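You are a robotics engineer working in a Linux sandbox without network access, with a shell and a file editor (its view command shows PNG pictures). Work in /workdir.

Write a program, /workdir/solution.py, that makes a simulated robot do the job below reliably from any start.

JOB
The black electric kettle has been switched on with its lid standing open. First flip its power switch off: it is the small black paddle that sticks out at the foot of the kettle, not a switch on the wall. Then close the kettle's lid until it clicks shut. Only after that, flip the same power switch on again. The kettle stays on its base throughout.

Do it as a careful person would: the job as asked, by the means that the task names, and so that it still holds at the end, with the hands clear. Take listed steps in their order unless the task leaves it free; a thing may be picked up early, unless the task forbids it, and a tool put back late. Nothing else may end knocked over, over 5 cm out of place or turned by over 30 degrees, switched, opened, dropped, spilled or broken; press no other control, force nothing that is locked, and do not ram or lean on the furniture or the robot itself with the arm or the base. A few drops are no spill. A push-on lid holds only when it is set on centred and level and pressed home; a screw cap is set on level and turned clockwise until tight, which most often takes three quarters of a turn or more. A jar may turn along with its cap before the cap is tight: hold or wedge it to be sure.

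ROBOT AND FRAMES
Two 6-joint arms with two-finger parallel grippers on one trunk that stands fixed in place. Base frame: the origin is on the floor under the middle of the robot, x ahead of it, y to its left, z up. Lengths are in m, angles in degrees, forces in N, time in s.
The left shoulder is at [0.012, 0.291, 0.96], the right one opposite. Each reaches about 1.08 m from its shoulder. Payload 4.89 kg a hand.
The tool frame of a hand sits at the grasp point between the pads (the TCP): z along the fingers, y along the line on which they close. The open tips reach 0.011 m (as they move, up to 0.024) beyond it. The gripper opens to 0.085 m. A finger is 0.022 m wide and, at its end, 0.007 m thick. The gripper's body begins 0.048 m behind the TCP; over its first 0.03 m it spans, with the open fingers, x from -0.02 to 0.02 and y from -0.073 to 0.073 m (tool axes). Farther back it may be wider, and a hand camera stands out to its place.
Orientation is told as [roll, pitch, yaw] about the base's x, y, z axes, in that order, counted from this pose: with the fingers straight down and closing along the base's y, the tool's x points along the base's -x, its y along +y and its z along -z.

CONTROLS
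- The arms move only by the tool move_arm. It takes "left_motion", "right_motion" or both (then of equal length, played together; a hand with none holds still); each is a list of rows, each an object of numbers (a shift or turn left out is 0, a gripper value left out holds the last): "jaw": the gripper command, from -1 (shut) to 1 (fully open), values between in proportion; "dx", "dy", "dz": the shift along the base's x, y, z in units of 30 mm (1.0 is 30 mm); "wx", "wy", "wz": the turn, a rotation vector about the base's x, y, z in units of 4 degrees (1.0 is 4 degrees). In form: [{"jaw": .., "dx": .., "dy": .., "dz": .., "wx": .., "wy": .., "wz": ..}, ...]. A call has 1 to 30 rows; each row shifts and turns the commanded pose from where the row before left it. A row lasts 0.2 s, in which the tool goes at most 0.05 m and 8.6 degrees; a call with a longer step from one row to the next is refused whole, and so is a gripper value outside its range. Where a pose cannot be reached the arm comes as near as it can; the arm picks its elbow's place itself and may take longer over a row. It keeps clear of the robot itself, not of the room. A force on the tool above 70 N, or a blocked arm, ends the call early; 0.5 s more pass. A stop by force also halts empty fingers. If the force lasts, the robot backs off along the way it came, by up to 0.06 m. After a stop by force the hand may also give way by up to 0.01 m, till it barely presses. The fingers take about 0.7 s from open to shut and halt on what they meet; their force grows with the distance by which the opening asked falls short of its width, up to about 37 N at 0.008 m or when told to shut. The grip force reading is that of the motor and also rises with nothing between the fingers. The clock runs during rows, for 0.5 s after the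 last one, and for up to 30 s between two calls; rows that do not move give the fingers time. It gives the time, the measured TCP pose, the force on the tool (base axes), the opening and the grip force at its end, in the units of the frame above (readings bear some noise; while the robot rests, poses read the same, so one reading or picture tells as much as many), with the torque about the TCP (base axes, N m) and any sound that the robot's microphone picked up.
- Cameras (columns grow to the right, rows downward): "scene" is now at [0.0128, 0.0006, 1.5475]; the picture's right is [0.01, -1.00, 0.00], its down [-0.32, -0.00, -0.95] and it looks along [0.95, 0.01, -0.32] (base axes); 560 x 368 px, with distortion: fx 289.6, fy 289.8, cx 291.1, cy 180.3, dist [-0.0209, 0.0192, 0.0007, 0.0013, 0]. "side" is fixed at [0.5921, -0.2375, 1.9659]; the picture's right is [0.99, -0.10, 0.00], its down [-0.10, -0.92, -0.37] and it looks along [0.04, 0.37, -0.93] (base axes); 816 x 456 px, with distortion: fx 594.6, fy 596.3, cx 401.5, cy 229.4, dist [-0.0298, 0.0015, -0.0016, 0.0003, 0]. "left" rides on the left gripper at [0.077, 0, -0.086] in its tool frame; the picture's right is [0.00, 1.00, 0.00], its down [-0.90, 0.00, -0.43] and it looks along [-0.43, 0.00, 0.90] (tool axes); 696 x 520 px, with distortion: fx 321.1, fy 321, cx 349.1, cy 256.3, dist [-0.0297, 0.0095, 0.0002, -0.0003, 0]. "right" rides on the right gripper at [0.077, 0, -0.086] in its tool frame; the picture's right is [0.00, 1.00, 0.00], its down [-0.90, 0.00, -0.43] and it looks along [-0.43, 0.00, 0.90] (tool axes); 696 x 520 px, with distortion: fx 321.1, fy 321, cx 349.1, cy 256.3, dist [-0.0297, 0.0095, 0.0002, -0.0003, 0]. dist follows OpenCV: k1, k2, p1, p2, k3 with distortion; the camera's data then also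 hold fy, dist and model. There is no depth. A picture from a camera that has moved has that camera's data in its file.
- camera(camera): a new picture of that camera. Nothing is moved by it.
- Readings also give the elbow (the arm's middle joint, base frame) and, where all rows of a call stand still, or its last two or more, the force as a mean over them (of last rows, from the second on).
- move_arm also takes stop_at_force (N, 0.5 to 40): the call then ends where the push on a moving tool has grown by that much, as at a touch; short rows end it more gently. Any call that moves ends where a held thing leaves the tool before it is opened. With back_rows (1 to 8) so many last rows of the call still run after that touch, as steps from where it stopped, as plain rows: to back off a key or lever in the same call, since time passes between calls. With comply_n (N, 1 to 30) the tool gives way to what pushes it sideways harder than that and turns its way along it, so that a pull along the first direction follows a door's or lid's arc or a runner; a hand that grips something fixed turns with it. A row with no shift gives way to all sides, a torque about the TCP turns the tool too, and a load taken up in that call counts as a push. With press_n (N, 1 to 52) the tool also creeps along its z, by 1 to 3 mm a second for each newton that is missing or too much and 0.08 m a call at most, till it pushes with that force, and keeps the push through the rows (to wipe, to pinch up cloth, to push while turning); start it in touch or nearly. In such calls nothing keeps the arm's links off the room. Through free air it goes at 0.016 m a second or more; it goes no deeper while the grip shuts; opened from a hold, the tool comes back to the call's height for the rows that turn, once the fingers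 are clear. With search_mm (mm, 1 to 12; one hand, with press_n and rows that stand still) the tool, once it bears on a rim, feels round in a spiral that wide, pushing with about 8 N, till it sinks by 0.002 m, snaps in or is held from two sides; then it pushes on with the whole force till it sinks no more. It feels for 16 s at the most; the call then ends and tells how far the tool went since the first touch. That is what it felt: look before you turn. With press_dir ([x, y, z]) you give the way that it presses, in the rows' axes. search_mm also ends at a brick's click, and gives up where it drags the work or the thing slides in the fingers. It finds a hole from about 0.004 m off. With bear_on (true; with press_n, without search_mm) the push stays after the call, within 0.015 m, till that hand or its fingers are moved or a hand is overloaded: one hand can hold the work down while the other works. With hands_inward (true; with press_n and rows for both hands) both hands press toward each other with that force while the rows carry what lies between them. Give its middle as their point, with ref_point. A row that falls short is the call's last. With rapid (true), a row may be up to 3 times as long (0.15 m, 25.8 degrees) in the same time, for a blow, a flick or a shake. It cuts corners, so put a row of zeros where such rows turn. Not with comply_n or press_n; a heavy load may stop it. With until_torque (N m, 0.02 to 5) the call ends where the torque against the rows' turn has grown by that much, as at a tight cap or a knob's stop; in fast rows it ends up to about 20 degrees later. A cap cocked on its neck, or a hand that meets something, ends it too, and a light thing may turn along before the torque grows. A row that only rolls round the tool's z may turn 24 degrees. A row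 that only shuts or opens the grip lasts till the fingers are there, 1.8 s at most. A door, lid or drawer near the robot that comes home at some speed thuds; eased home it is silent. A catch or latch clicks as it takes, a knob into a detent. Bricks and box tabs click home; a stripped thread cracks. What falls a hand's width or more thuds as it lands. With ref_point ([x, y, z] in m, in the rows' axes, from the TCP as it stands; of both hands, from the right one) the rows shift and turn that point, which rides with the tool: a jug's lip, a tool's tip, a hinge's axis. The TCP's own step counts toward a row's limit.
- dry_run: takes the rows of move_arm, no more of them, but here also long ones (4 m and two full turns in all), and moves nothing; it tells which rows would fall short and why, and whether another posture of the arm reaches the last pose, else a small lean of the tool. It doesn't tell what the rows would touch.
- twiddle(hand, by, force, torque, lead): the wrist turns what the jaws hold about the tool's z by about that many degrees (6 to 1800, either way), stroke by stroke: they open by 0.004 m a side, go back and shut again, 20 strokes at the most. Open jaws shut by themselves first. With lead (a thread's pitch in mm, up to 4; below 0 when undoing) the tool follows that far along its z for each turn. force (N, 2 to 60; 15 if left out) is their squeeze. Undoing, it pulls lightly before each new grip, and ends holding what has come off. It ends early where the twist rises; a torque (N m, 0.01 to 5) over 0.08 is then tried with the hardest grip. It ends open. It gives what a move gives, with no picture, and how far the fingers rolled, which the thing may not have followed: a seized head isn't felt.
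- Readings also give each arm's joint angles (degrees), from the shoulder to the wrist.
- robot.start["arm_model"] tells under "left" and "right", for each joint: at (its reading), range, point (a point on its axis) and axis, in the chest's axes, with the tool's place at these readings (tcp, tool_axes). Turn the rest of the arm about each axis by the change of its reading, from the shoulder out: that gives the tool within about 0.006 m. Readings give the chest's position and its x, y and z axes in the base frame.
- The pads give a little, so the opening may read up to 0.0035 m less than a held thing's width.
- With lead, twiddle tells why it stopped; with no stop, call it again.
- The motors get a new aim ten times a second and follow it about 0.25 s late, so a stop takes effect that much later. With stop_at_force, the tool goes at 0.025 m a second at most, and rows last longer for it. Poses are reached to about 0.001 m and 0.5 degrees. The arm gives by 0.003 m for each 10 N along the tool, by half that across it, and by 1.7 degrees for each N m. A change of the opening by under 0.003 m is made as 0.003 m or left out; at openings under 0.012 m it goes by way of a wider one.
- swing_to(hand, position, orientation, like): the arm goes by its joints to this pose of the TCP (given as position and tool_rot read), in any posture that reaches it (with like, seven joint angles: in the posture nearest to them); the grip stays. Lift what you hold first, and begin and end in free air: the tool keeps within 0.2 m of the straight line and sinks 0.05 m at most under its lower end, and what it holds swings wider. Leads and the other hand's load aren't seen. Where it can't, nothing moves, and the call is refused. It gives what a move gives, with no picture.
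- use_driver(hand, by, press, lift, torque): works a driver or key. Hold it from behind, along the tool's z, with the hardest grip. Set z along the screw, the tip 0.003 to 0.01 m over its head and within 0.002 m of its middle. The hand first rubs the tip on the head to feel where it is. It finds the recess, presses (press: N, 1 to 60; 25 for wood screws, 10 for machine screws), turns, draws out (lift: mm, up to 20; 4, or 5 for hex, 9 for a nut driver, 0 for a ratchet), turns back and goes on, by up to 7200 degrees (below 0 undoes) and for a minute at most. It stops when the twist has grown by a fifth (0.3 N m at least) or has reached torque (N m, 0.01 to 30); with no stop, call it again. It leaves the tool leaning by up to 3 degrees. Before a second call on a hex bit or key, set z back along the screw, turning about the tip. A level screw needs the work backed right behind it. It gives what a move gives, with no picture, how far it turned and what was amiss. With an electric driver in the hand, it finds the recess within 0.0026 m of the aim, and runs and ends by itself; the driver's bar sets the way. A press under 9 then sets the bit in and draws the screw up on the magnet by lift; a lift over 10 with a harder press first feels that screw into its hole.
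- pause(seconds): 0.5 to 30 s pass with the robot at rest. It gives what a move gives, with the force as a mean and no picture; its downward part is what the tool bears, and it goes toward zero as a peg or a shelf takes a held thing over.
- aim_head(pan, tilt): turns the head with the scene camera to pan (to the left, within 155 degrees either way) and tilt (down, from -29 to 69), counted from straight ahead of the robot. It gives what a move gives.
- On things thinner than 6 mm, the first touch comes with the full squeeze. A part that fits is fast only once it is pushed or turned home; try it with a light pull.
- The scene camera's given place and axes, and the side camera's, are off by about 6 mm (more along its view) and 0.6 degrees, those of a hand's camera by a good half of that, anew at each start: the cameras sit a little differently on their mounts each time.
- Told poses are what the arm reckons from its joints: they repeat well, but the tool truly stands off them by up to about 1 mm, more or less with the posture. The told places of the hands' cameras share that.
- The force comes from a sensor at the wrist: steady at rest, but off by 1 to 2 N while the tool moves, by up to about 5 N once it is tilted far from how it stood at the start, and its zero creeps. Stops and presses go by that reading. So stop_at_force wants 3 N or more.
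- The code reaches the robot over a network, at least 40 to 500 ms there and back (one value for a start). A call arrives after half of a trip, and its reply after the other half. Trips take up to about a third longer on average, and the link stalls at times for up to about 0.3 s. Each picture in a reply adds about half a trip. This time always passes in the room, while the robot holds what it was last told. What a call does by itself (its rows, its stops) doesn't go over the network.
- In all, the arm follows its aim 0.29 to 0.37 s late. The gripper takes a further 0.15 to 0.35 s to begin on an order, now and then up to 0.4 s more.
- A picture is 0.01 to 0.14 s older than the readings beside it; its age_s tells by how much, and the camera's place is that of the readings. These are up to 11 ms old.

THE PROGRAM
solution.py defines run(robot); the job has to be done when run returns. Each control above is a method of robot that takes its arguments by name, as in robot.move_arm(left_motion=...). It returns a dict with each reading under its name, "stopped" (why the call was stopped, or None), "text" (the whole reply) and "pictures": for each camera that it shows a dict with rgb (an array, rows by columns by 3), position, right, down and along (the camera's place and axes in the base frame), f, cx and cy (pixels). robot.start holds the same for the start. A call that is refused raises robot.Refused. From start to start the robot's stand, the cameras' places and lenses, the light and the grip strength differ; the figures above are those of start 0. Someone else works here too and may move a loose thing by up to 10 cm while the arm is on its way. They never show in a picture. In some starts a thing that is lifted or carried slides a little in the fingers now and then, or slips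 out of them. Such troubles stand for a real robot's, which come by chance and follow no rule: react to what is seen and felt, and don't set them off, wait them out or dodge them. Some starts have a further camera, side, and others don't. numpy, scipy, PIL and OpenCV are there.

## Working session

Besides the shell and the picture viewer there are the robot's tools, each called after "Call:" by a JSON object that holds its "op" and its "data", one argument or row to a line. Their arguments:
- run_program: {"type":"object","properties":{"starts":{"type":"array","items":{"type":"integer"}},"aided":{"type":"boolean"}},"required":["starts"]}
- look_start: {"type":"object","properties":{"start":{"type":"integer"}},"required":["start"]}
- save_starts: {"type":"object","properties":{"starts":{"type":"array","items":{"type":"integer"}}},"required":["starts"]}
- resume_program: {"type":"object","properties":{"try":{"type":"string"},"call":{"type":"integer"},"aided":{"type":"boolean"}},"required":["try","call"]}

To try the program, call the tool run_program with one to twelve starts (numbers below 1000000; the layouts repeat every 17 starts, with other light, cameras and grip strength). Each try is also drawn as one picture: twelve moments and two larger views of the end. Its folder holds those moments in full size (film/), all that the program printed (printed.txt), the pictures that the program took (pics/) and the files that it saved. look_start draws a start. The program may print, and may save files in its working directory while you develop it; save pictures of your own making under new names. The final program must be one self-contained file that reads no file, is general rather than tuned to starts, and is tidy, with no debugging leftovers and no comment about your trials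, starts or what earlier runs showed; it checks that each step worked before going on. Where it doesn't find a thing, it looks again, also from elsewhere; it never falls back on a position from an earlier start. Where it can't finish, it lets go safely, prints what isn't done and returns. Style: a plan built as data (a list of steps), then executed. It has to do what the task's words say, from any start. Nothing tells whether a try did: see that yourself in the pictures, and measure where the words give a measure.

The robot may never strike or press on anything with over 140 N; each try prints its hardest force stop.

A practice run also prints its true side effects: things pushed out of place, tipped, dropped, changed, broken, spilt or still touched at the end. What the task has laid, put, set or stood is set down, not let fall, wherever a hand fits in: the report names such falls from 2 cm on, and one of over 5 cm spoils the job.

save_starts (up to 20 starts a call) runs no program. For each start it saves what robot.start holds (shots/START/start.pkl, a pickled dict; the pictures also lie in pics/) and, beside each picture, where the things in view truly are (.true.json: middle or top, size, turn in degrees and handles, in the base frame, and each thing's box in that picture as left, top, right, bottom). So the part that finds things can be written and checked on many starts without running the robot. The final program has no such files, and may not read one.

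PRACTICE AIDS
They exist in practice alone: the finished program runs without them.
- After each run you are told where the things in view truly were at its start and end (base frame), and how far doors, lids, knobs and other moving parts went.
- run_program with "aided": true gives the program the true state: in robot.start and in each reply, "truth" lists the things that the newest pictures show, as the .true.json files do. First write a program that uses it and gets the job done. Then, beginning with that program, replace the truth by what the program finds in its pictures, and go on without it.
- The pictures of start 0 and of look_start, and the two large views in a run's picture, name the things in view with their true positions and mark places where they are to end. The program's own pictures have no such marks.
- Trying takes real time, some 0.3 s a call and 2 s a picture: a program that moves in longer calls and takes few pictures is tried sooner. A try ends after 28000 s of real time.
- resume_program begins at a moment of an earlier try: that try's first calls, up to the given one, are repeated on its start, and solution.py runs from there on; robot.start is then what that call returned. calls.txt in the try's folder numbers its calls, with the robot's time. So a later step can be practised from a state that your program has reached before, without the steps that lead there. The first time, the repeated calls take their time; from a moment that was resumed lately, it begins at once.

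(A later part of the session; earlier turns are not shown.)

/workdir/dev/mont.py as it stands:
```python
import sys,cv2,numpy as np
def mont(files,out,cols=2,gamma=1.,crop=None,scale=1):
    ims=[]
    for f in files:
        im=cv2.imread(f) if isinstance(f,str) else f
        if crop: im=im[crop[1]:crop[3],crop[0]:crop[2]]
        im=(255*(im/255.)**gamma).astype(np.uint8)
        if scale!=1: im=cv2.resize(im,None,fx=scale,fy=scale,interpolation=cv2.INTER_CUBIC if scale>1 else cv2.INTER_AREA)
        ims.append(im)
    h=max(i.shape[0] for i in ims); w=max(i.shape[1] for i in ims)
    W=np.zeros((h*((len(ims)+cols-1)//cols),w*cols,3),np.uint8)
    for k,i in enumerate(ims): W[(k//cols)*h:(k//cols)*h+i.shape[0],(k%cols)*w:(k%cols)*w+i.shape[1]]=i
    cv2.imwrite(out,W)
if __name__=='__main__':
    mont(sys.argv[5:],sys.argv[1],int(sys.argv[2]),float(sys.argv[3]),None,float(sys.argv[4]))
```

Call:
{"op": "run_program", "data": {
  "starts": [2001,2002,2003,2004,2005,2006,2007,2008,2009,2010,2011,2012]
}}

```text
start 2001: the program ran to its end; ended at 60 s after 28 calls; force stops 0; side effects: none; picture: runs/022_start2001/film.png
truly, at the start (base frame, m): kettle switch middle [0.854, 0.024, 0.94], turned to 14.0 degrees (shut 0.0, open 14.0); kettle lid middle [0.853, -0.074, 1.183], turned to 81.9 degrees (shut 0.0, open 82.0)
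truly, at the end (base frame, m): kettle switch middle [0.855, 0.023, 0.939], turned to 14.0 degrees (shut 0.0, open 14.0); kettle lid middle [0.904, -0.074, 1.125], turned to -0.0 degrees (shut 0.0, open 82.0); electric kettle middle [0.877, -0.073, 1.024], turned 179.0 degrees; brew head clamp lever middle [0.855, -0.263, 1.182], turned to 0.0 degrees (shut 0.0, open 80.0); espresso machine power button middle [0.776, -0.311, 1.162], slid to -0.0 (shut 0.0, open 0.003); kettle base middle [0.905, -0.078, 0.921], turned 90.0 degrees; espresso machine single shot button middle [0.776, -0.353, 1.162], slid to -0.0 (shut 0.0, open 0.003); coffee filter holder middle [0.897, -0.339, 1.234], turned 80.0 degrees; brew head seal middle [0.84, -0.353, 1.103], slid to 0.0 (shut 0.0, open 0.012); espresso machine double shot button middle [0.776, -0.395, 1.162], slid to -0.0 (shut 0.0, open 0.003); steel frothing jug middle [0.836, -0.333, 0.993], turned -90.0 degrees; kettle cord middle [1.07, 0.051, 0.974]; espresso machine middle [0.925, -0.353, 1.062], turned -90.0 degrees; espresso machine plug middle [1.12, 0.146, 1.166], turned -90.0 degrees
truly, parts that move: kettle switch turns from 0 (shut) to 14 (open) degrees: 14 at the start, 0 to 14 on the way, 14 at the end; kettle lid turns from 0 (shut) to 82 (open) degrees: 81.9 at the start, -0 to 81.9 on the way, -0 at the end; brew head clamp lever turns from 0 (shut) to 80 (open) degrees: 0 at the start, 0 to 0 on the way, 0 at the end; espresso machine power button slides from 0 (shut) to 3 (open) mm: -0 at the start, -0 to -0 on the way, -0 at the end; glass cupboard lower left flap turns from 0 (shut) to 88 (open) degrees: 0 at the start, 0 to 0 on the way, 0 at the end; kettle socket switch turns from 0 (shut) to 14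 (open) degrees: 14 at the start, 14 to 14 on the way, 14 at the end; pan top drawer slides from 0 (shut) to 445 (open) mm: 0 at the start, 0 to 0 on the way, 0 at the end; brew head seal slides from 0 (shut) to 12 (open) mm: 0 at the start, 0 to 0 on the way, 0 at the end
Done: the kettle was switched off, its lid clicked shut, and it is switched on again.

start 2002: the program ran to its end; ended at 60 s after 30 calls; force stops 0; side effects: none; picture: runs/022_start2002/film.png
truly, at the start (base frame, m): kettle switch middle [0.754, 0.024, 0.94], turned to 14.0 degrees (shut 0.0, open 14.0); kettle lid middle [0.753, -0.074, 1.183], turned to 81.9 degrees (shut 0.0, open 82.0); espresso machine power button middle [0.676, -0.311, 1.162], slid to -0.0 (shut 0.0, open 0.003); espresso machine single shot button middle [0.676, -0.353, 1.162], slid to -0.0 (shut 0.0, open 0.003); glass cupboard lower left flap middle [0.728, 0.19, 1.599], turned to 0.0 degrees (shut 0.0, open 88.0); espresso machine double shot button middle [0.676, -0.395, 1.162], slid to -0.0 (shut 0.0, open 0.003)
truly, at the end (base frame, m): kettle switch middle [0.756, 0.024, 0.939], turned to 14.0 degrees (shut 0.0, open 14.0); kettle lid middle [0.804, -0.074, 1.125], turned to -0.0 degrees (shut 0.0, open 82.0); electric kettle middle [0.777, -0.073, 1.024], turned 179.0 degrees; brew head clamp lever middle [0.755, -0.263, 1.182], turned to 0.0 degrees (shut 0.0, open 80.0); espresso machine power button middle [0.676, -0.311, 1.162], slid to -0.0 (shut 0.0, open 0.003); kettle base middle [0.805, -0.078, 0.921], turned 90.0 degrees; espresso machine single shot button middle [0.676, -0.353, 1.162], slid to -0.0 (shut 0.0, open 0.003); coffee filter holder middle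 [0.797, -0.339, 1.234], turned 80.0 degrees; brew head seal middle [0.74, -0.353, 1.103], slid to 0.0 (shut 0.0, open 0.012); espresso machine double shot button middle [0.676, -0.395, 1.162], slid to -0.0 (shut 0.0, open 0.003); kettle plug middle [1.02, 0.072, 1.166], turned -90.0 degrees; steel frothing jug middle [0.736, -0.333, 0.993], turned -90.0 degrees; kettle cord middle [0.97, 0.051, 0.974]; kettle socket switch middle [1.029, 0.072, 1.204], turned to 14.0 degrees (shut 0.0, open 14.0); espresso machine middle [0.825, -0.353, 1.062], turned -90.0 degrees; air fryer left temperature dial middle [0.678, -0.547, 1.15], turned to 160.0 degrees (shut 0.0, open 240.0)
truly, parts that move: kettle switch turns from 0 (shut) to 14 (open) degrees: 14 at the start, -0 to 14 on the way, 14 at the end; kettle lid turns from 0 (shut) to 82 (open) degrees: 81.9 at the start, -0 to 81.9 on the way, -0 at the end; espresso machine power button slides from 0 (shut) to 3 (open) mm: -0 at the start, -0 to -0 on the way, -0 at the end; espresso machine single shot button slides from 0 (shut) to 3 (open) mm: -0 at the start, -0 to -0 on the way, -0 at the end; glass cupboard lower left flap turns from 0 (shut) to 88 (open) degrees: 0 at the start, 0 to 0 on the way, 0 at the end; espresso machine double shot button slides from 0 (shut) to 3 (open) mm: -0 at the start, -0 to -0 on the way, -0 at the end; brew head clamp lever turns from 0 (shut) to 80 (open) degrees: 0 at the start, 0 to 0 on the way, 0 at the end; kettle socket switch turns from 0 (shut) to 14 (open) degrees: 14 at the start, 14 to 14 on the way, 14 at the end
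Done: the kettle was switched off, its lid clicked shut, and it is switched on again.

start 2003: the program ran to its end; ended at 62 s after 31 calls; force stops 0; side effects: none; picture: runs/022_start2003/film.png
truly, at the start (base frame, m): kettle switch middle [0.804, 0.024, 0.94], turned to 14.0 degrees (shut 0.0, open 14.0); kettle lid middle [0.803, -0.074, 1.183], turned to 81.9 degrees (shut 0.0, open 82.0); espresso machine power button middle [0.726, -0.311, 1.162], slid to -0.0 (shut 0.0, open 0.003)
truly, at the end (base frame, m): kettle switch middle [0.806, 0.024, 0.939], turned to 14.0 degrees (shut 0.0, open 14.0); kettle lid middle [0.854, -0.074, 1.125], turned to -0.0 degrees (shut 0.0, open 82.0); electric kettle middle [0.827, -0.072, 1.024], turned 179.0 degrees; brew head clamp lever middle [0.805, -0.263, 1.182], turned to 0.0 degrees (shut 0.0, open 80.0); espresso machine power button middle [0.726, -0.311, 1.162], slid to -0.0 (shut 0.0, open 0.003); kettle base middle [0.855, -0.078, 0.921], turned 90.0 degrees; espresso machine single shot button middle [0.726, -0.353, 1.162], slid to -0.0 (shut 0.0, open 0.003); coffee filter holder middle [0.847, -0.339, 1.234], turned 80.0 degrees; brew head seal middle [0.79, -0.353, 1.103], slid to 0.0 (shut 0.0, open 0.012); espresso machine double shot button middle [0.726, -0.395, 1.162], slid to -0.0 (shut 0.0, open 0.003); kettle plug middle [1.07, 0.072, 1.166], turned -90.0 degrees; kettle cord middle [1.02, 0.051, 0.974]; steel frothing jug middle [0.786, -0.333, 0.993], turned -90.0 degrees; kettle socket switch middle [1.079, 0.072, 1.204], turned to 14.0 degrees (shut 0.0, open 14.0); espresso machine middle [0.875, -0.353, 1.062], turned -90.0 degrees; espresso machine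 plug middle [1.07, 0.146, 1.166], turned -90.0 degrees
truly, parts that move: kettle switch turns from 0 (shut) to 14 (open) degrees: 14 at the start, -0 to 14 on the way, 14 at the end; kettle lid turns from 0 (shut) to 82 (open) degrees: 81.9 at the start, -0 to 81.9 on the way, -0 at the end; espresso machine power button slides from 0 (shut) to 3 (open) mm: -0 at the start, -0 to -0 on the way, -0 at the end; brew head clamp lever turns from 0 (shut) to 80 (open) degrees: 0 at the start, 0 to 0 on the way, 0 at the end; glass cupboard lower left flap turns from 0 (shut) to 88 (open) degrees: 0 at the start, 0 to 0 on the way, 0 at the end; kettle socket switch turns from 0 (shut) to 14 (open) degrees: 14 at the start, 14 to 14 on the way, 14 at the end; espresso machine socket switch turns from 0 (shut) to 14 (open) degrees: 14 at the start, 14 to 14 on the way, 14 at the end; pan top drawer slides from 0 (shut) to 445 (open) mm: 0 at the start, 0 to 0 on the way, 0 at the end
Done: the kettle was switched off, its lid clicked shut, and it is switched on again.

start 2004: the program ran to its end; ended at 59 s after 29 calls; force stops 0; side effects: none; picture: runs/022_start2004/film.png
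truly, at the start (base frame, m): kettle switch middle [0.804, 0.024, 0.94], turned to 14.0 degrees (shut 0.0, open 14.0); kettle lid middle [0.803, -0.074, 1.183], turned to 81.9 degrees (shut 0.0, open 82.0); espresso machine power button middle [0.726, -0.311, 1.162], slid to -0.0 (shut 0.0, open 0.003); espresso machine single shot button middle [0.726, -0.353, 1.162], slid to -0.0 (shut 0.0, open 0.003)
truly, at the end (base frame, m): kettle switch middle [0.807, 0.024, 0.939], turned to 14.0 degrees (shut 0.0, open 14.0); kettle lid middle [0.854, -0.075, 1.125], turned to -0.0 degrees (shut 0.0, open 82.0); electric kettle middle [0.827, -0.073, 1.024], turned 178.0 degrees; brew head clamp lever middle [0.805, -0.263, 1.182], turned to 0.0 degrees (shut 0.0, open 80.0); espresso machine power button middle [0.726, -0.311, 1.162], slid to -0.0 (shut 0.0, open 0.003); kettle base middle [0.855, -0.078, 0.921], turned 90.0 degrees; espresso machine single shot button middle [0.726, -0.353, 1.162], slid to -0.0 (shut 0.0, open 0.003); coffee filter holder middle [0.847, -0.339, 1.234], turned 80.0 degrees; brew head seal middle [0.79, -0.353, 1.103], slid to 0.0 (shut 0.0, open 0.012); espresso machine double shot button middle [0.726, -0.395, 1.162], slid to -0.0 (shut 0.0, open 0.003); kettle plug middle [1.07, 0.072, 1.166], turned -90.0 degrees; kettle cord middle [1.02, 0.051, 0.974]; steel frothing jug middle [0.786, -0.333, 0.993], turned -90.0 degrees; kettle socket switch middle [1.079, 0.072, 1.204], turned to 14.0 degrees (shut 0.0, open 14.0); espresso machine middle [0.875, -0.353, 1.062], turned -90.0 degrees; espresso machine plug middle [1.07, 0.146, 1.166], turned -90.0 degrees
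truly, parts that move: kettle switch turns from 0 (shut) to 14 (open) degrees: 14 at the start, 0 to 14 on the way, 14 at the end; kettle lid turns from 0 (shut) to 82 (open) degrees: 81.9 at the start, -0 to 81.9 on the way, -0 at the end; espresso machine power button slides from 0 (shut) to 3 (open) mm: -0 at the start, -0 to -0 on the way, -0 at the end; espresso machine single shot button slides from 0 (shut) to 3 (open) mm: -0 at the start, -0 to -0 on the way, -0 at the end; brew head clamp lever turns from 0 (shut) to 80 (open) degrees: 0 at the start, 0 to 0 on the way, 0 at the end; glass cupboard lower left flap turns from 0 (shut) to 88 (open) degrees: 0 at the start, 0 to 0 on the way, 0 at the end; kettle socket switch turns from 0 (shut) to 14 (open) degrees: 14 at the start, 14 to 14 on the way, 14 at the end; pan top drawer slides from 0 (shut) to 445 (open) mm: 0 at the start, 0 to 0 on the way, 0 at the end
Done: the kettle was switched off, its lid clicked shut, and it is switched on again.

start 2005: the program ran to its end; ended at 63 s after 30 calls; force stops 0; side effects: none; picture: runs/022_start2005/film.png
truly, at the start (base frame, m): kettle switch middle [0.804, 0.024, 0.94], turned to 14.0 degrees (shut 0.0, open 14.0); kettle lid middle [0.803, -0.074, 1.183], turned to 81.9 degrees (shut 0.0, open 82.0)
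truly, at the end (base frame, m): kettle switch middle [0.803, 0.022, 0.939], turned to 14.0 degrees (shut 0.0, open 14.0); kettle lid middle [0.854, -0.074, 1.125], turned to -0.0 degrees (shut 0.0, open 82.0); electric kettle middle [0.826, -0.074, 1.024], turned 180.0 degrees; brew head clamp lever middle [0.805, -0.263, 1.182], turned to 0.0 degrees (shut 0.0, open 80.0); espresso machine power button middle [0.726, -0.311, 1.162], slid to -0.0 (shut 0.0, open 0.003); kettle base middle [0.855, -0.078, 0.921], turned 90.0 degrees; espresso machine single shot button middle [0.726, -0.353, 1.162], slid to -0.0 (shut 0.0, open 0.003); coffee filter holder middle [0.847, -0.339, 1.234], turned 80.0 degrees; brew head seal middle [0.79, -0.353, 1.103], slid to 0.0 (shut 0.0, open 0.012); espresso machine double shot button middle [0.726, -0.395, 1.162], slid to -0.0 (shut 0.0, open 0.003); steel frothing jug middle [0.786, -0.333, 0.993], turned -90.0 degrees; kettle plug middle [1.07, 0.072, 1.166], turned -90.0 degrees; kettle cord middle [1.02, 0.051, 0.974]; espresso machine middle [0.875, -0.353, 1.062], turned -90.0 degrees; espresso machine plug middle [1.07, 0.146, 1.166], turned -90.0 degrees
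truly, parts that move: kettle switch turns from 0 (shut) to 14 (open) degrees: 14 at the start, -0 to 14 on the way, 14 at the end; kettle lid turns from 0 (shut) to 82 (open) degrees: 81.9 at the start, -0 to 81.9 on the way, -0 at the end; brew head clamp lever turns from 0 (shut) to 80 (open) degrees: 0 at the start, 0 to 0 on the way, 0 at the end; espresso machine power button slides from 0 (shut) to 3 (open) mm: -0 at the start, -0 to -0 on the way, -0 at the end; glass cupboard lower left flap turns from 0 (shut) to 88 (open) degrees: 0 at the start, 0 to 0 on the way, 0 at the end; kettle socket switch turns from 0 (shut) to 14 (open) degrees: 14 at the start, 14 to 14 on the way, 14 at the end; pan top drawer slides from 0 (shut) to 445 (open) mm: 0 at the start, 0 to 0 on the way, 0 at the end; brew head seal slides from 0 (shut) to 12 (open) mm: 0 at the start, 0 to 0 on the way, 0 at the end
Done: the kettle was switched off, its lid clicked shut, and it is switched on again.

start 2006: the program ran to its end; ended at 65 s after 32 calls; force stops 0; side effects: none; picture: runs/022_start2006/film.png
truly, at the start (base frame, m): kettle switch middle [0.854, 0.024, 0.94], turned to 14.0 degrees (shut 0.0, open 14.0); kettle lid middle [0.853, -0.074, 1.183], turned to 81.9 degrees (shut 0.0, open 82.0)
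truly, at the end (base frame, m): kettle switch middle [0.856, 0.024, 0.939], turned to 14.0 degrees (shut 0.0, open 14.0); kettle lid middle [0.904, -0.074, 1.125], turned to -0.0 degrees (shut 0.0, open 82.0); electric kettle middle [0.877, -0.073, 1.024], turned 179.0 degrees; brew head clamp lever middle [0.855, -0.263, 1.182], turned to 0.0 degrees (shut 0.0, open 80.0); espresso machine power button middle [0.776, -0.311, 1.162], slid to -0.0 (shut 0.0, open 0.003); kettle base middle [0.905, -0.078, 0.921], turned 90.0 degrees; espresso machine single shot button middle [0.776, -0.353, 1.162], slid to -0.0 (shut 0.0, open 0.003); coffee filter holder middle [0.897, -0.339, 1.234], turned 80.0 degrees; brew head seal middle [0.84, -0.353, 1.103], slid to 0.0 (shut 0.0, open 0.012); espresso machine double shot button middle [0.776, -0.395, 1.162], slid to -0.0 (shut 0.0, open 0.003); kettle cord middle [1.07, 0.051, 0.974]; steel frothing jug middle [0.836, -0.333, 0.993], turned -90.0 degrees; espresso machine middle [0.925, -0.353, 1.062], turned -90.0 degrees; espresso machine plug middle [1.12, 0.146, 1.166], turned -90.0 degrees; espresso machine socket switch middle [1.129, 0.146, 1.204], turned to 14.0 degrees (shut 0.0, open 14.0)
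truly, parts that move: kettle switch turns from 0 (shut) to 14 (open) degrees: 14 at the start, 0 to 14 on the way, 14 at the end; kettle lid turns from 0 (shut) to 82 (open) degrees: 81.9 at the start, -0 to 81.9 on the way, -0 at the end; brew head clamp lever turns from 0 (shut) to 80 (open) degrees: 0 at the start, 0 to 0 on the way, 0 at the end; espresso machine power button slides from 0 (shut) to 3 (open) mm: -0 at the start, -0 to -0 on the way, -0 at the end; glass cupboard lower left flap turns from 0 (shut) to 88 (open) degrees: 0 at the start, 0 to 0 on the way, 0 at the end; kettle socket switch turns from 0 (shut) to 14 (open) degrees: 14 at the start, 14 to 14 on the way, 14 at the end; espresso machine socket switch turns from 0 (shut) to 14 (open) degrees: 14 at the start, 14 to 14 on the way, 14 at the end; pan top drawer slides from 0 (shut) to 445 (open) mm: 0 at the start, 0 to 0 on the way, 0 at the end
Done: the kettle was switched off, its lid clicked shut, and it is switched on again.

start 2007: the program ran to its end; ended at 67 s after 29 calls; force stops 0; side effects: none; picture: runs/022_start2007/film.png
truly, at the start (base frame, m): kettle switch middle [0.754, 0.024, 0.94], turned to 14.0 degrees (shut 0.0, open 14.0); kettle lid middle [0.753, -0.074, 1.183], turned to 81.9 degrees (shut 0.0, open 82.0); espresso machine power button middle [0.676, -0.311, 1.162], slid to -0.0 (shut 0.0, open 0.003); espresso machine single shot button middle [0.676, -0.353, 1.162], slid to -0.0 (shut 0.0, open 0.003); espresso machine double shot button middle [0.676, -0.395, 1.162], slid to -0.0 (shut 0.0, open 0.003); brew head clamp lever middle [0.755, -0.263, 1.182], turned to 0.0 degrees (shut 0.0, open 80.0)
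truly, at the end (base frame, m): kettle switch middle [0.755, 0.023, 0.939], turned to 14.0 degrees (shut 0.0, open 14.0); kettle lid middle [0.804, -0.074, 1.125], turned to -0.0 degrees (shut 0.0, open 82.0); electric kettle middle [0.777, -0.073, 1.024], turned 179.0 degrees; brew head clamp lever middle [0.755, -0.263, 1.182], turned to 0.0 degrees (shut 0.0, open 80.0); espresso machine power button middle [0.676, -0.311, 1.162], slid to -0.0 (shut 0.0, open 0.003); kettle base middle [0.805, -0.078, 0.921], turned 90.0 degrees; espresso machine single shot button middle [0.676, -0.353, 1.162], slid to -0.0 (shut 0.0, open 0.003); coffee filter holder middle [0.797, -0.339, 1.234], turned 80.0 degrees; brew head seal middle [0.74, -0.353, 1.103], slid to 0.0 (shut 0.0, open 0.012); espresso machine double shot button middle [0.676, -0.395, 1.162], slid to -0.0 (shut 0.0, open 0.003); kettle plug middle [1.02, 0.072, 1.166], turned -90.0 degrees; steel frothing jug middle [0.736, -0.333, 0.993], turned -90.0 degrees; kettle cord middle [0.97, 0.051, 0.974]; espresso machine middle [0.825, -0.353, 1.062], turned -90.0 degrees; air fryer left temperature dial middle [0.678, -0.547, 1.15], turned to 160.0 degrees (shut 0.0, open 240.0); espresso machine plug middle [1.02, 0.146, 1.166], turned -90.0 degrees
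truly, parts that move: kettle switch turns from 0 (shut) to 14 (open) degrees: 14 at the start, -0 to 14 on the way, 14 at the end; kettle lid turns from 0 (shut) to 82 (open) degrees: 81.9 at the start, -0 to 81.9 on the way, -0 at the end; espresso machine power button slides from 0 (shut) to 3 (open) mm: -0 at the start, -0 to -0 on the way, -0 at the end; espresso machine single shot button slides from 0 (shut) to 3 (open) mm: -0 at the start, -0 to -0 on the way, -0 at the end; espresso machine double shot button slides from 0 (shut) to 3 (open) mm: -0 at the start, -0 to -0 on the way, -0 at the end; brew head clamp lever turns from 0 (shut) to 80 (open) degrees: 0 at the start, 0 to 0 on the way, 0 at the end; glass cupboard lower left flap turns from 0 (shut) to 88 (open) degrees: 0 at the start, 0 to 0 on the way, 0 at the end; kettle socket switch turns from 0 (shut) to 14 (open) degrees: 14 at the start, 14 to 14 on the way, 14 at the end
Done: the kettle was switched off, its lid clicked shut, and it is switched on again.

start 2008: the program ran to its end; ended at 68 s after 31 calls; force stops 0; side effects: none; picture: runs/022_start2008/film.png
truly, at the start (base frame, m): kettle switch middle [0.804, 0.024, 0.94], turned to 14.0 degrees (shut 0.0, open 14.0); kettle lid middle [0.803, -0.074, 1.183], turned to 81.9 degrees (shut 0.0, open 82.0); espresso machine power button middle [0.726, -0.311, 1.162], slid to -0.0 (shut 0.0, open 0.003); espresso machine single shot button middle [0.726, -0.353, 1.162], slid to -0.0 (shut 0.0, open 0.003)
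truly, at the end (base frame, m): kettle switch middle [0.805, 0.023, 0.939], turned to 14.0 degrees (shut 0.0, open 14.0); kettle lid middle [0.854, -0.075, 1.125], turned to -0.0 degrees (shut 0.0, open 82.0); electric kettle middle [0.827, -0.074, 1.024], turned 179.0 degrees; brew head clamp lever middle [0.805, -0.263, 1.182], turned to 0.0 degrees (shut 0.0, open 80.0); espresso machine power button middle [0.726, -0.311, 1.162], slid to -0.0 (shut 0.0, open 0.003); kettle base middle [0.855, -0.078, 0.921], turned 90.0 degrees; espresso machine single shot button middle [0.726, -0.353, 1.162], slid to -0.0 (shut 0.0, open 0.003); coffee filter holder middle [0.847, -0.339, 1.234], turned 80.0 degrees; brew head seal middle [0.79, -0.353, 1.103], slid to 0.0 (shut 0.0, open 0.012); espresso machine double shot button middle [0.726, -0.395, 1.162], slid to -0.0 (shut 0.0, open 0.003); steel frothing jug middle [0.786, -0.333, 0.993], turned -90.0 degrees; kettle cord middle [1.02, 0.051, 0.974]; espresso machine middle [0.875, -0.353, 1.062], turned -90.0 degrees; espresso machine plug middle [1.07, 0.146, 1.166], turned -90.0 degrees
truly, parts that move: kettle switch turns from 0 (shut) to 14 (open) degrees: 14 at the start, 0 to 14 on the way, 14 at the end; kettle lid turns from 0 (shut) to 82 (open) degrees: 81.9 at the start, -0 to 81.9 on the way, -0 at the end; espresso machine power button slides from 0 (shut) to 3 (open) mm: -0 at the start, -0 to -0 on the way, -0 at the end; espresso machine single shot button slides from 0 (shut) to 3 (open) mm: -0 at the start, -0 to -0 on the way, -0 at the end; brew head clamp lever turns from 0 (shut) to 80 (open) degrees: 0 at the start, 0 to 0 on the way, 0 at the end; glass cupboard lower left flap turns from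 0 (shut) to 88 (open) degrees: 0 at the start, 0 to 0 on the way, 0 at the end; kettle socket switch turns from 0 (shut) to 14 (open) degrees: 14 at the start, 14 to 14 on the way, 14 at the end; espresso machine socket switch turns from 0 (shut) to 14 (open) degrees: 14 at the start, 14 to 14 on the way, 14 at the end
Done: the kettle was switched off, its lid clicked shut, and it is switched on again.

start 2009: the program ran to its end; ended at 61 s after 31 calls; force stops 0; side effects: none; picture: runs/022_start2009/film.png
truly, at the start (base frame, m): kettle switch middle [0.854, 0.024, 0.94], turned to 14.0 degrees (shut 0.0, open 14.0); kettle lid middle [0.853, -0.074, 1.183], turned to 81.9 degrees (shut 0.0, open 82.0)
truly, at the end (base frame, m): kettle switch middle [0.855, 0.023, 0.939], turned to 14.0 degrees (shut 0.0, open 14.0); kettle lid middle [0.904, -0.075, 1.125], turned to -0.0 degrees (shut 0.0, open 82.0); electric kettle middle [0.877, -0.073, 1.024], turned 179.0 degrees; brew head clamp lever middle [0.855, -0.263, 1.182], turned to 0.0 degrees (shut 0.0, open 80.0); espresso machine power button middle [0.776, -0.311, 1.162], slid to -0.0 (shut 0.0, open 0.003); kettle base middle [0.905, -0.078, 0.921], turned 90.0 degrees; espresso machine single shot button middle [0.776, -0.353, 1.162], slid to -0.0 (shut 0.0, open 0.003); coffee filter holder middle [0.897, -0.339, 1.234], turned 80.0 degrees; brew head seal middle [0.84, -0.353, 1.103], slid to 0.0 (shut 0.0, open 0.012); espresso machine double shot button middle [0.776, -0.395, 1.162], slid to -0.0 (shut 0.0, open 0.003); steel frothing jug middle [0.836, -0.333, 0.993], turned -90.0 degrees; kettle cord middle [1.07, 0.051, 0.974]; espresso machine middle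 [0.925, -0.353, 1.062], turned -90.0 degrees; espresso machine plug middle [1.12, 0.146, 1.166], turned -90.0 degrees; espresso machine socket switch middle [1.129, 0.146, 1.204], turned to 14.0 degrees (shut 0.0, open 14.0)
truly, parts that move: kettle switch turns from 0 (shut) to 14 (open) degrees: 14 at the start, 0 to 14 on the way, 14 at the end; kettle lid turns from 0 (shut) to 82 (open) degrees: 81.9 at the start, -0 to 81.9 on the way, -0 at the end; brew head clamp lever turns from 0 (shut) to 80 (open) degrees: 0 at the start, 0 to 0 on the way, 0 at the end; espresso machine power button slides from 0 (shut) to 3 (open) mm: -0 at the start, -0 to -0 on the way, -0 at the end; glass cupboard lower left flap turns from 0 (shut) to 88 (open) degrees: 0 at the start, 0 to 0 on the way, 0 at the end; kettle socket switch turns from 0 (shut) to 14 (open) degrees: 14 at the start, 14 to 14 on the way, 14 at the end; pan top drawer slides from 0 (shut) to 445 (open) mm: 0 at the start, 0 to 0 on the way, 0 at the end; brew head seal slides from 0 (shut) to 12 (open) mm: 0 at the start, 0 to 0 on the way, 0 at the end
Done: the kettle was switched off, its lid clicked shut, and it is switched on again.

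start 2010: the program ran to its end; ended at 66 s after 29 calls; force stops 0; side effects: none; picture: runs/022_start2010/film.png
truly, at the start (base frame, m): kettle switch middle [0.754, 0.024, 0.94], turned to 14.0 degrees (shut 0.0, open 14.0); kettle lid middle [0.753, -0.074, 1.183], turned to 81.9 degrees (shut 0.0, open 82.0); espresso machine power button middle [0.676, -0.311, 1.162], slid to -0.0 (shut 0.0, open 0.003); espresso machine single shot button middle [0.676, -0.353, 1.162], slid to -0.0 (shut 0.0, open 0.003)
truly, at the end (base frame, m): kettle switch middle [0.756, 0.023, 0.939], turned to 14.0 degrees (shut 0.0, open 14.0); kettle lid middle [0.804, -0.074, 1.125], turned to -0.0 degrees (shut 0.0, open 82.0); electric kettle middle [0.777, -0.073, 1.024], turned 179.0 degrees; brew head clamp lever middle [0.755, -0.263, 1.182], turned to 0.0 degrees (shut 0.0, open 80.0); espresso machine power button middle [0.676, -0.311, 1.162], slid to -0.0 (shut 0.0, open 0.003); kettle base middle [0.805, -0.078, 0.921], turned 90.0 degrees; espresso machine single shot button middle [0.676, -0.353, 1.162], slid to -0.0 (shut 0.0, open 0.003); coffee filter holder middle [0.797, -0.339, 1.234], turned 80.0 degrees; brew head seal middle [0.74, -0.353, 1.103], slid to 0.0 (shut 0.0, open 0.012); espresso machine double shot button middle [0.676, -0.395, 1.162], slid to -0.0 (shut 0.0, open 0.003); kettle plug middle [1.02, 0.072, 1.166], turned -90.0 degrees; kettle cord middle [0.97, 0.051, 0.974]; steel frothing jug middle [0.736, -0.333, 0.993], turned -90.0 degrees; kettle socket switch middle [1.029, 0.072, 1.204], turned to 14.0 degrees (shut 0.0, open 14.0); espresso machine middle [0.825, -0.353, 1.062], turned -90.0 degrees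; air fryer left temperature dial middle [0.678, -0.547, 1.15], turned to 160.0 degrees (shut 0.0, open 240.0)
truly, parts that move: kettle switch turns from 0 (shut) to 14 (open) degrees: 14 at the start, 0 to 14 on the way, 14 at the end; kettle lid turns from 0 (shut) to 82 (open) degrees: 81.9 at the start, -0 to 81.9 on the way, -0 at the end; espresso machine power button slides from 0 (shut) to 3 (open) mm: -0 at the start, -0 to -0 on the way, -0 at the end; espresso machine single shot button slides from 0 (shut) to 3 (open) mm: -0 at the start, -0 to -0 on the way, -0 at the end; brew head clamp lever turns from 0 (shut) to 80 (open) degrees: 0 at the start, 0 to 0 on the way, 0 at the end; glass cupboard lower left flap turns from 0 (shut) to 88 (open) degrees: 0 at the start, 0 to 0 on the way, 0 at the end; kettle socket switch turns from 0 (shut) to 14 (open) degrees: 14 at the start, 14 to 14 on the way, 14 at the end; espresso machine socket switch turns from 0 (shut) to 14 (open) degrees: 14 at the start, 14 to 14 on the way, 14 at the end
Done: the kettle was switched off, its lid clicked shut, and it is switched on again.

start 2011: the program ran to its end; ended at 62 s after 30 calls; force stops 0; side effects: none; picture: runs/022_start2011/film.png
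truly, at the start (base frame, m): kettle switch middle [0.804, 0.024, 0.94], turned to 14.0 degrees (shut 0.0, open 14.0); kettle lid middle [0.803, -0.074, 1.183], turned to 81.9 degrees (shut 0.0, open 82.0); espresso machine power button middle [0.726, -0.311, 1.162], slid to -0.0 (shut 0.0, open 0.003)
truly, at the end (base frame, m): kettle switch middle [0.805, 0.023, 0.939], turned to 14.0 degrees (shut 0.0, open 14.0); kettle lid middle [0.854, -0.074, 1.125], turned to -0.0 degrees (shut 0.0, open 82.0); electric kettle middle [0.827, -0.073, 1.024], turned 179.0 degrees; brew head clamp lever middle [0.805, -0.263, 1.182], turned to 0.0 degrees (shut 0.0, open 80.0); espresso machine power button middle [0.726, -0.311, 1.162], slid to -0.0 (shut 0.0, open 0.003); kettle base middle [0.855, -0.078, 0.921], turned 90.0 degrees; espresso machine single shot button middle [0.726, -0.353, 1.162], slid to -0.0 (shut 0.0, open 0.003); coffee filter holder middle [0.847, -0.339, 1.234], turned 80.0 degrees; brew head seal middle [0.79, -0.353, 1.103], slid to 0.0 (shut 0.0, open 0.012); espresso machine double shot button middle [0.726, -0.395, 1.162], slid to -0.0 (shut 0.0, open 0.003); steel frothing jug middle [0.786, -0.333, 0.993], turned -90.0 degrees; kettle cord middle [1.02, 0.051, 0.974]; espresso machine middle [0.875, -0.353, 1.062], turned -90.0 degrees; espresso machine plug middle [1.07, 0.146, 1.166], turned -90.0 degrees
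truly, parts that move: kettle switch turns from 0 (shut) to 14 (open) degrees: 14 at the start, 0 to 14 on the way, 14 at the end; kettle lid turns from 0 (shut) to 82 (open) degrees: 81.9 at the start, -0 to 81.9 on the way, -0 at the end; espresso machine power button slides from 0 (shut) to 3 (open) mm: -0 at the start, -0 to -0 on the way, -0 at the end; brew head clamp lever turns from 0 (shut) to 80 (open) degrees: 0 at the start, 0 to 0 on the way, 0 at the end; glass cupboard lower left flap turns from 0 (shut) to 88 (open) degrees: 0 at the start, 0 to 0 on the way, 0 at the end; kettle socket switch turns from 0 (shut) to 14 (open) degrees: 14 at the start, 14 to 14 on the way, 14 at the end; pan top drawer slides from 0 (shut) to 445 (open) mm: 0 at the start, 0 to 0 on the way, 0 at the end; brew head seal slides from 0 (shut) to 12 (open) mm: 0 at the start, 0 to 0 on the way, 0 at the end
Done: the kettle was switched off, its lid clicked shut, and it is switched on again.

start 2012: the program ran to its end; ended at 62 s after 30 calls; force stops 0; side effects: none; picture: runs/022_start2012/film.png
truly, at the start (base frame, m): kettle switch middle [0.854, 0.024, 0.94], turned to 14.0 degrees (shut 0.0, open 14.0); kettle lid middle [0.853, -0.074, 1.183], turned to 81.9 degrees (shut 0.0, open 82.0)
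truly, at the end (base frame, m): kettle switch middle [0.855, 0.023, 0.939], turned to 14.0 degrees (shut 0.0, open 14.0); kettle lid middle [0.904, -0.075, 1.125], turned to -0.0 degrees (shut 0.0, open 82.0); electric kettle middle [0.877, -0.073, 1.024], turned 179.0 degrees; brew head clamp lever middle [0.855, -0.263, 1.182], turned to 0.0 degrees (shut 0.0, open 80.0); espresso machine power button middle [0.776, -0.311, 1.162], slid to -0.0 (shut 0.0, open 0.003); kettle base middle [0.905, -0.078, 0.921], turned 90.0 degrees; espresso machine single shot button middle [0.776, -0.353, 1.162], slid to -0.0 (shut 0.0, open 0.003); coffee filter holder middle [0.897, -0.339, 1.234], turned 80.0 degrees; brew head seal middle [0.84, -0.353, 1.103], slid to 0.0 (shut 0.0, open 0.012); espresso machine double shot button middle [0.776, -0.395, 1.162], slid to -0.0 (shut 0.0, open 0.003); kettle plug middle [1.12, 0.072, 1.166], turned -90.0 degrees; steel frothing jug middle [0.836, -0.333, 0.993], turned -90.0 degrees; kettle cord middle [1.07, 0.051, 0.974]; espresso machine middle [0.925, -0.353, 1.062], turned -90.0 degrees; espresso machine plug middle [1.12, 0.146, 1.166], turned -90.0 degrees
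truly, parts that move: kettle switch turns from 0 (shut) to 14 (open) degrees: 14 at the start, -0 to 14 on the way, 14 at the end; kettle lid turns from 0 (shut) to 82 (open) degrees: 81.9 at the start, -0 to 81.9 on the way, -0 at the end; brew head clamp lever turns from 0 (shut) to 80 (open) degrees: 0 at the start, 0 to 0 on the way, 0 at the end; espresso machine power button slides from 0 (shut) to 3 (open) mm: -0 at the start, -0 to -0 on the way, -0 at the end; glass cupboard lower left flap turns from 0 (shut) to 88 (open) degrees: 0 at the start, 0 to 0 on the way, 0 at the end; kettle socket switch turns from 0 (shut) to 14 (open) degrees: 14 at the start, 14 to 14 on the way, 14 at the end; pan top drawer slides from 0 (shut) to 445 (open) mm: 0 at the start, 0 to 0 on the way, 0 at the end; brew head seal slides from 0 (shut) to 12 (open) mm: 0 at the start, 0 to 0 on the way, 0 at the end
Done: the kettle was switched off, its lid clicked shut, and it is switched on again.
```

```bash
cd /workdir; cp solution.py dev/final_v1.py; ls runs/022_start2001/pics | head -30; python - <<'EOF'
import glob,cv2,sys,numpy as np
sys.path.insert(0,'dev')
from mont import mont
ims=[]
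for s in range(2001,2013):
    fs=sorted(f for f in glob.glob(f'runs/022_start{s}/pics/*left.png') if not f.split('/')[-1].startswith('000'))
    for f in (fs[2],fs[4],fs[-1]):
        im=cv2.imread(f)[40:420,210:490][::-1,::-1].copy(); cv2.putText(im,str(s),(5,25),0,.8,(0,255,255),2); ims.append(im)
mont(ims,'pics/final1.png',9,.65,scale=.7)
EOF
```

```text
000_left.json
000_left.png
000_right.json
000_right.png
000_scene.json
000_scene.png
000_side.json
000_side.png
002_left.json
002_left.png
005_left.json
005_left.png
012_left.json
012_left.png
015_left.json
015_left.png
028_left.json
028_left.png
030_left.json
030_left.png
037_left.json
037_left.png
```

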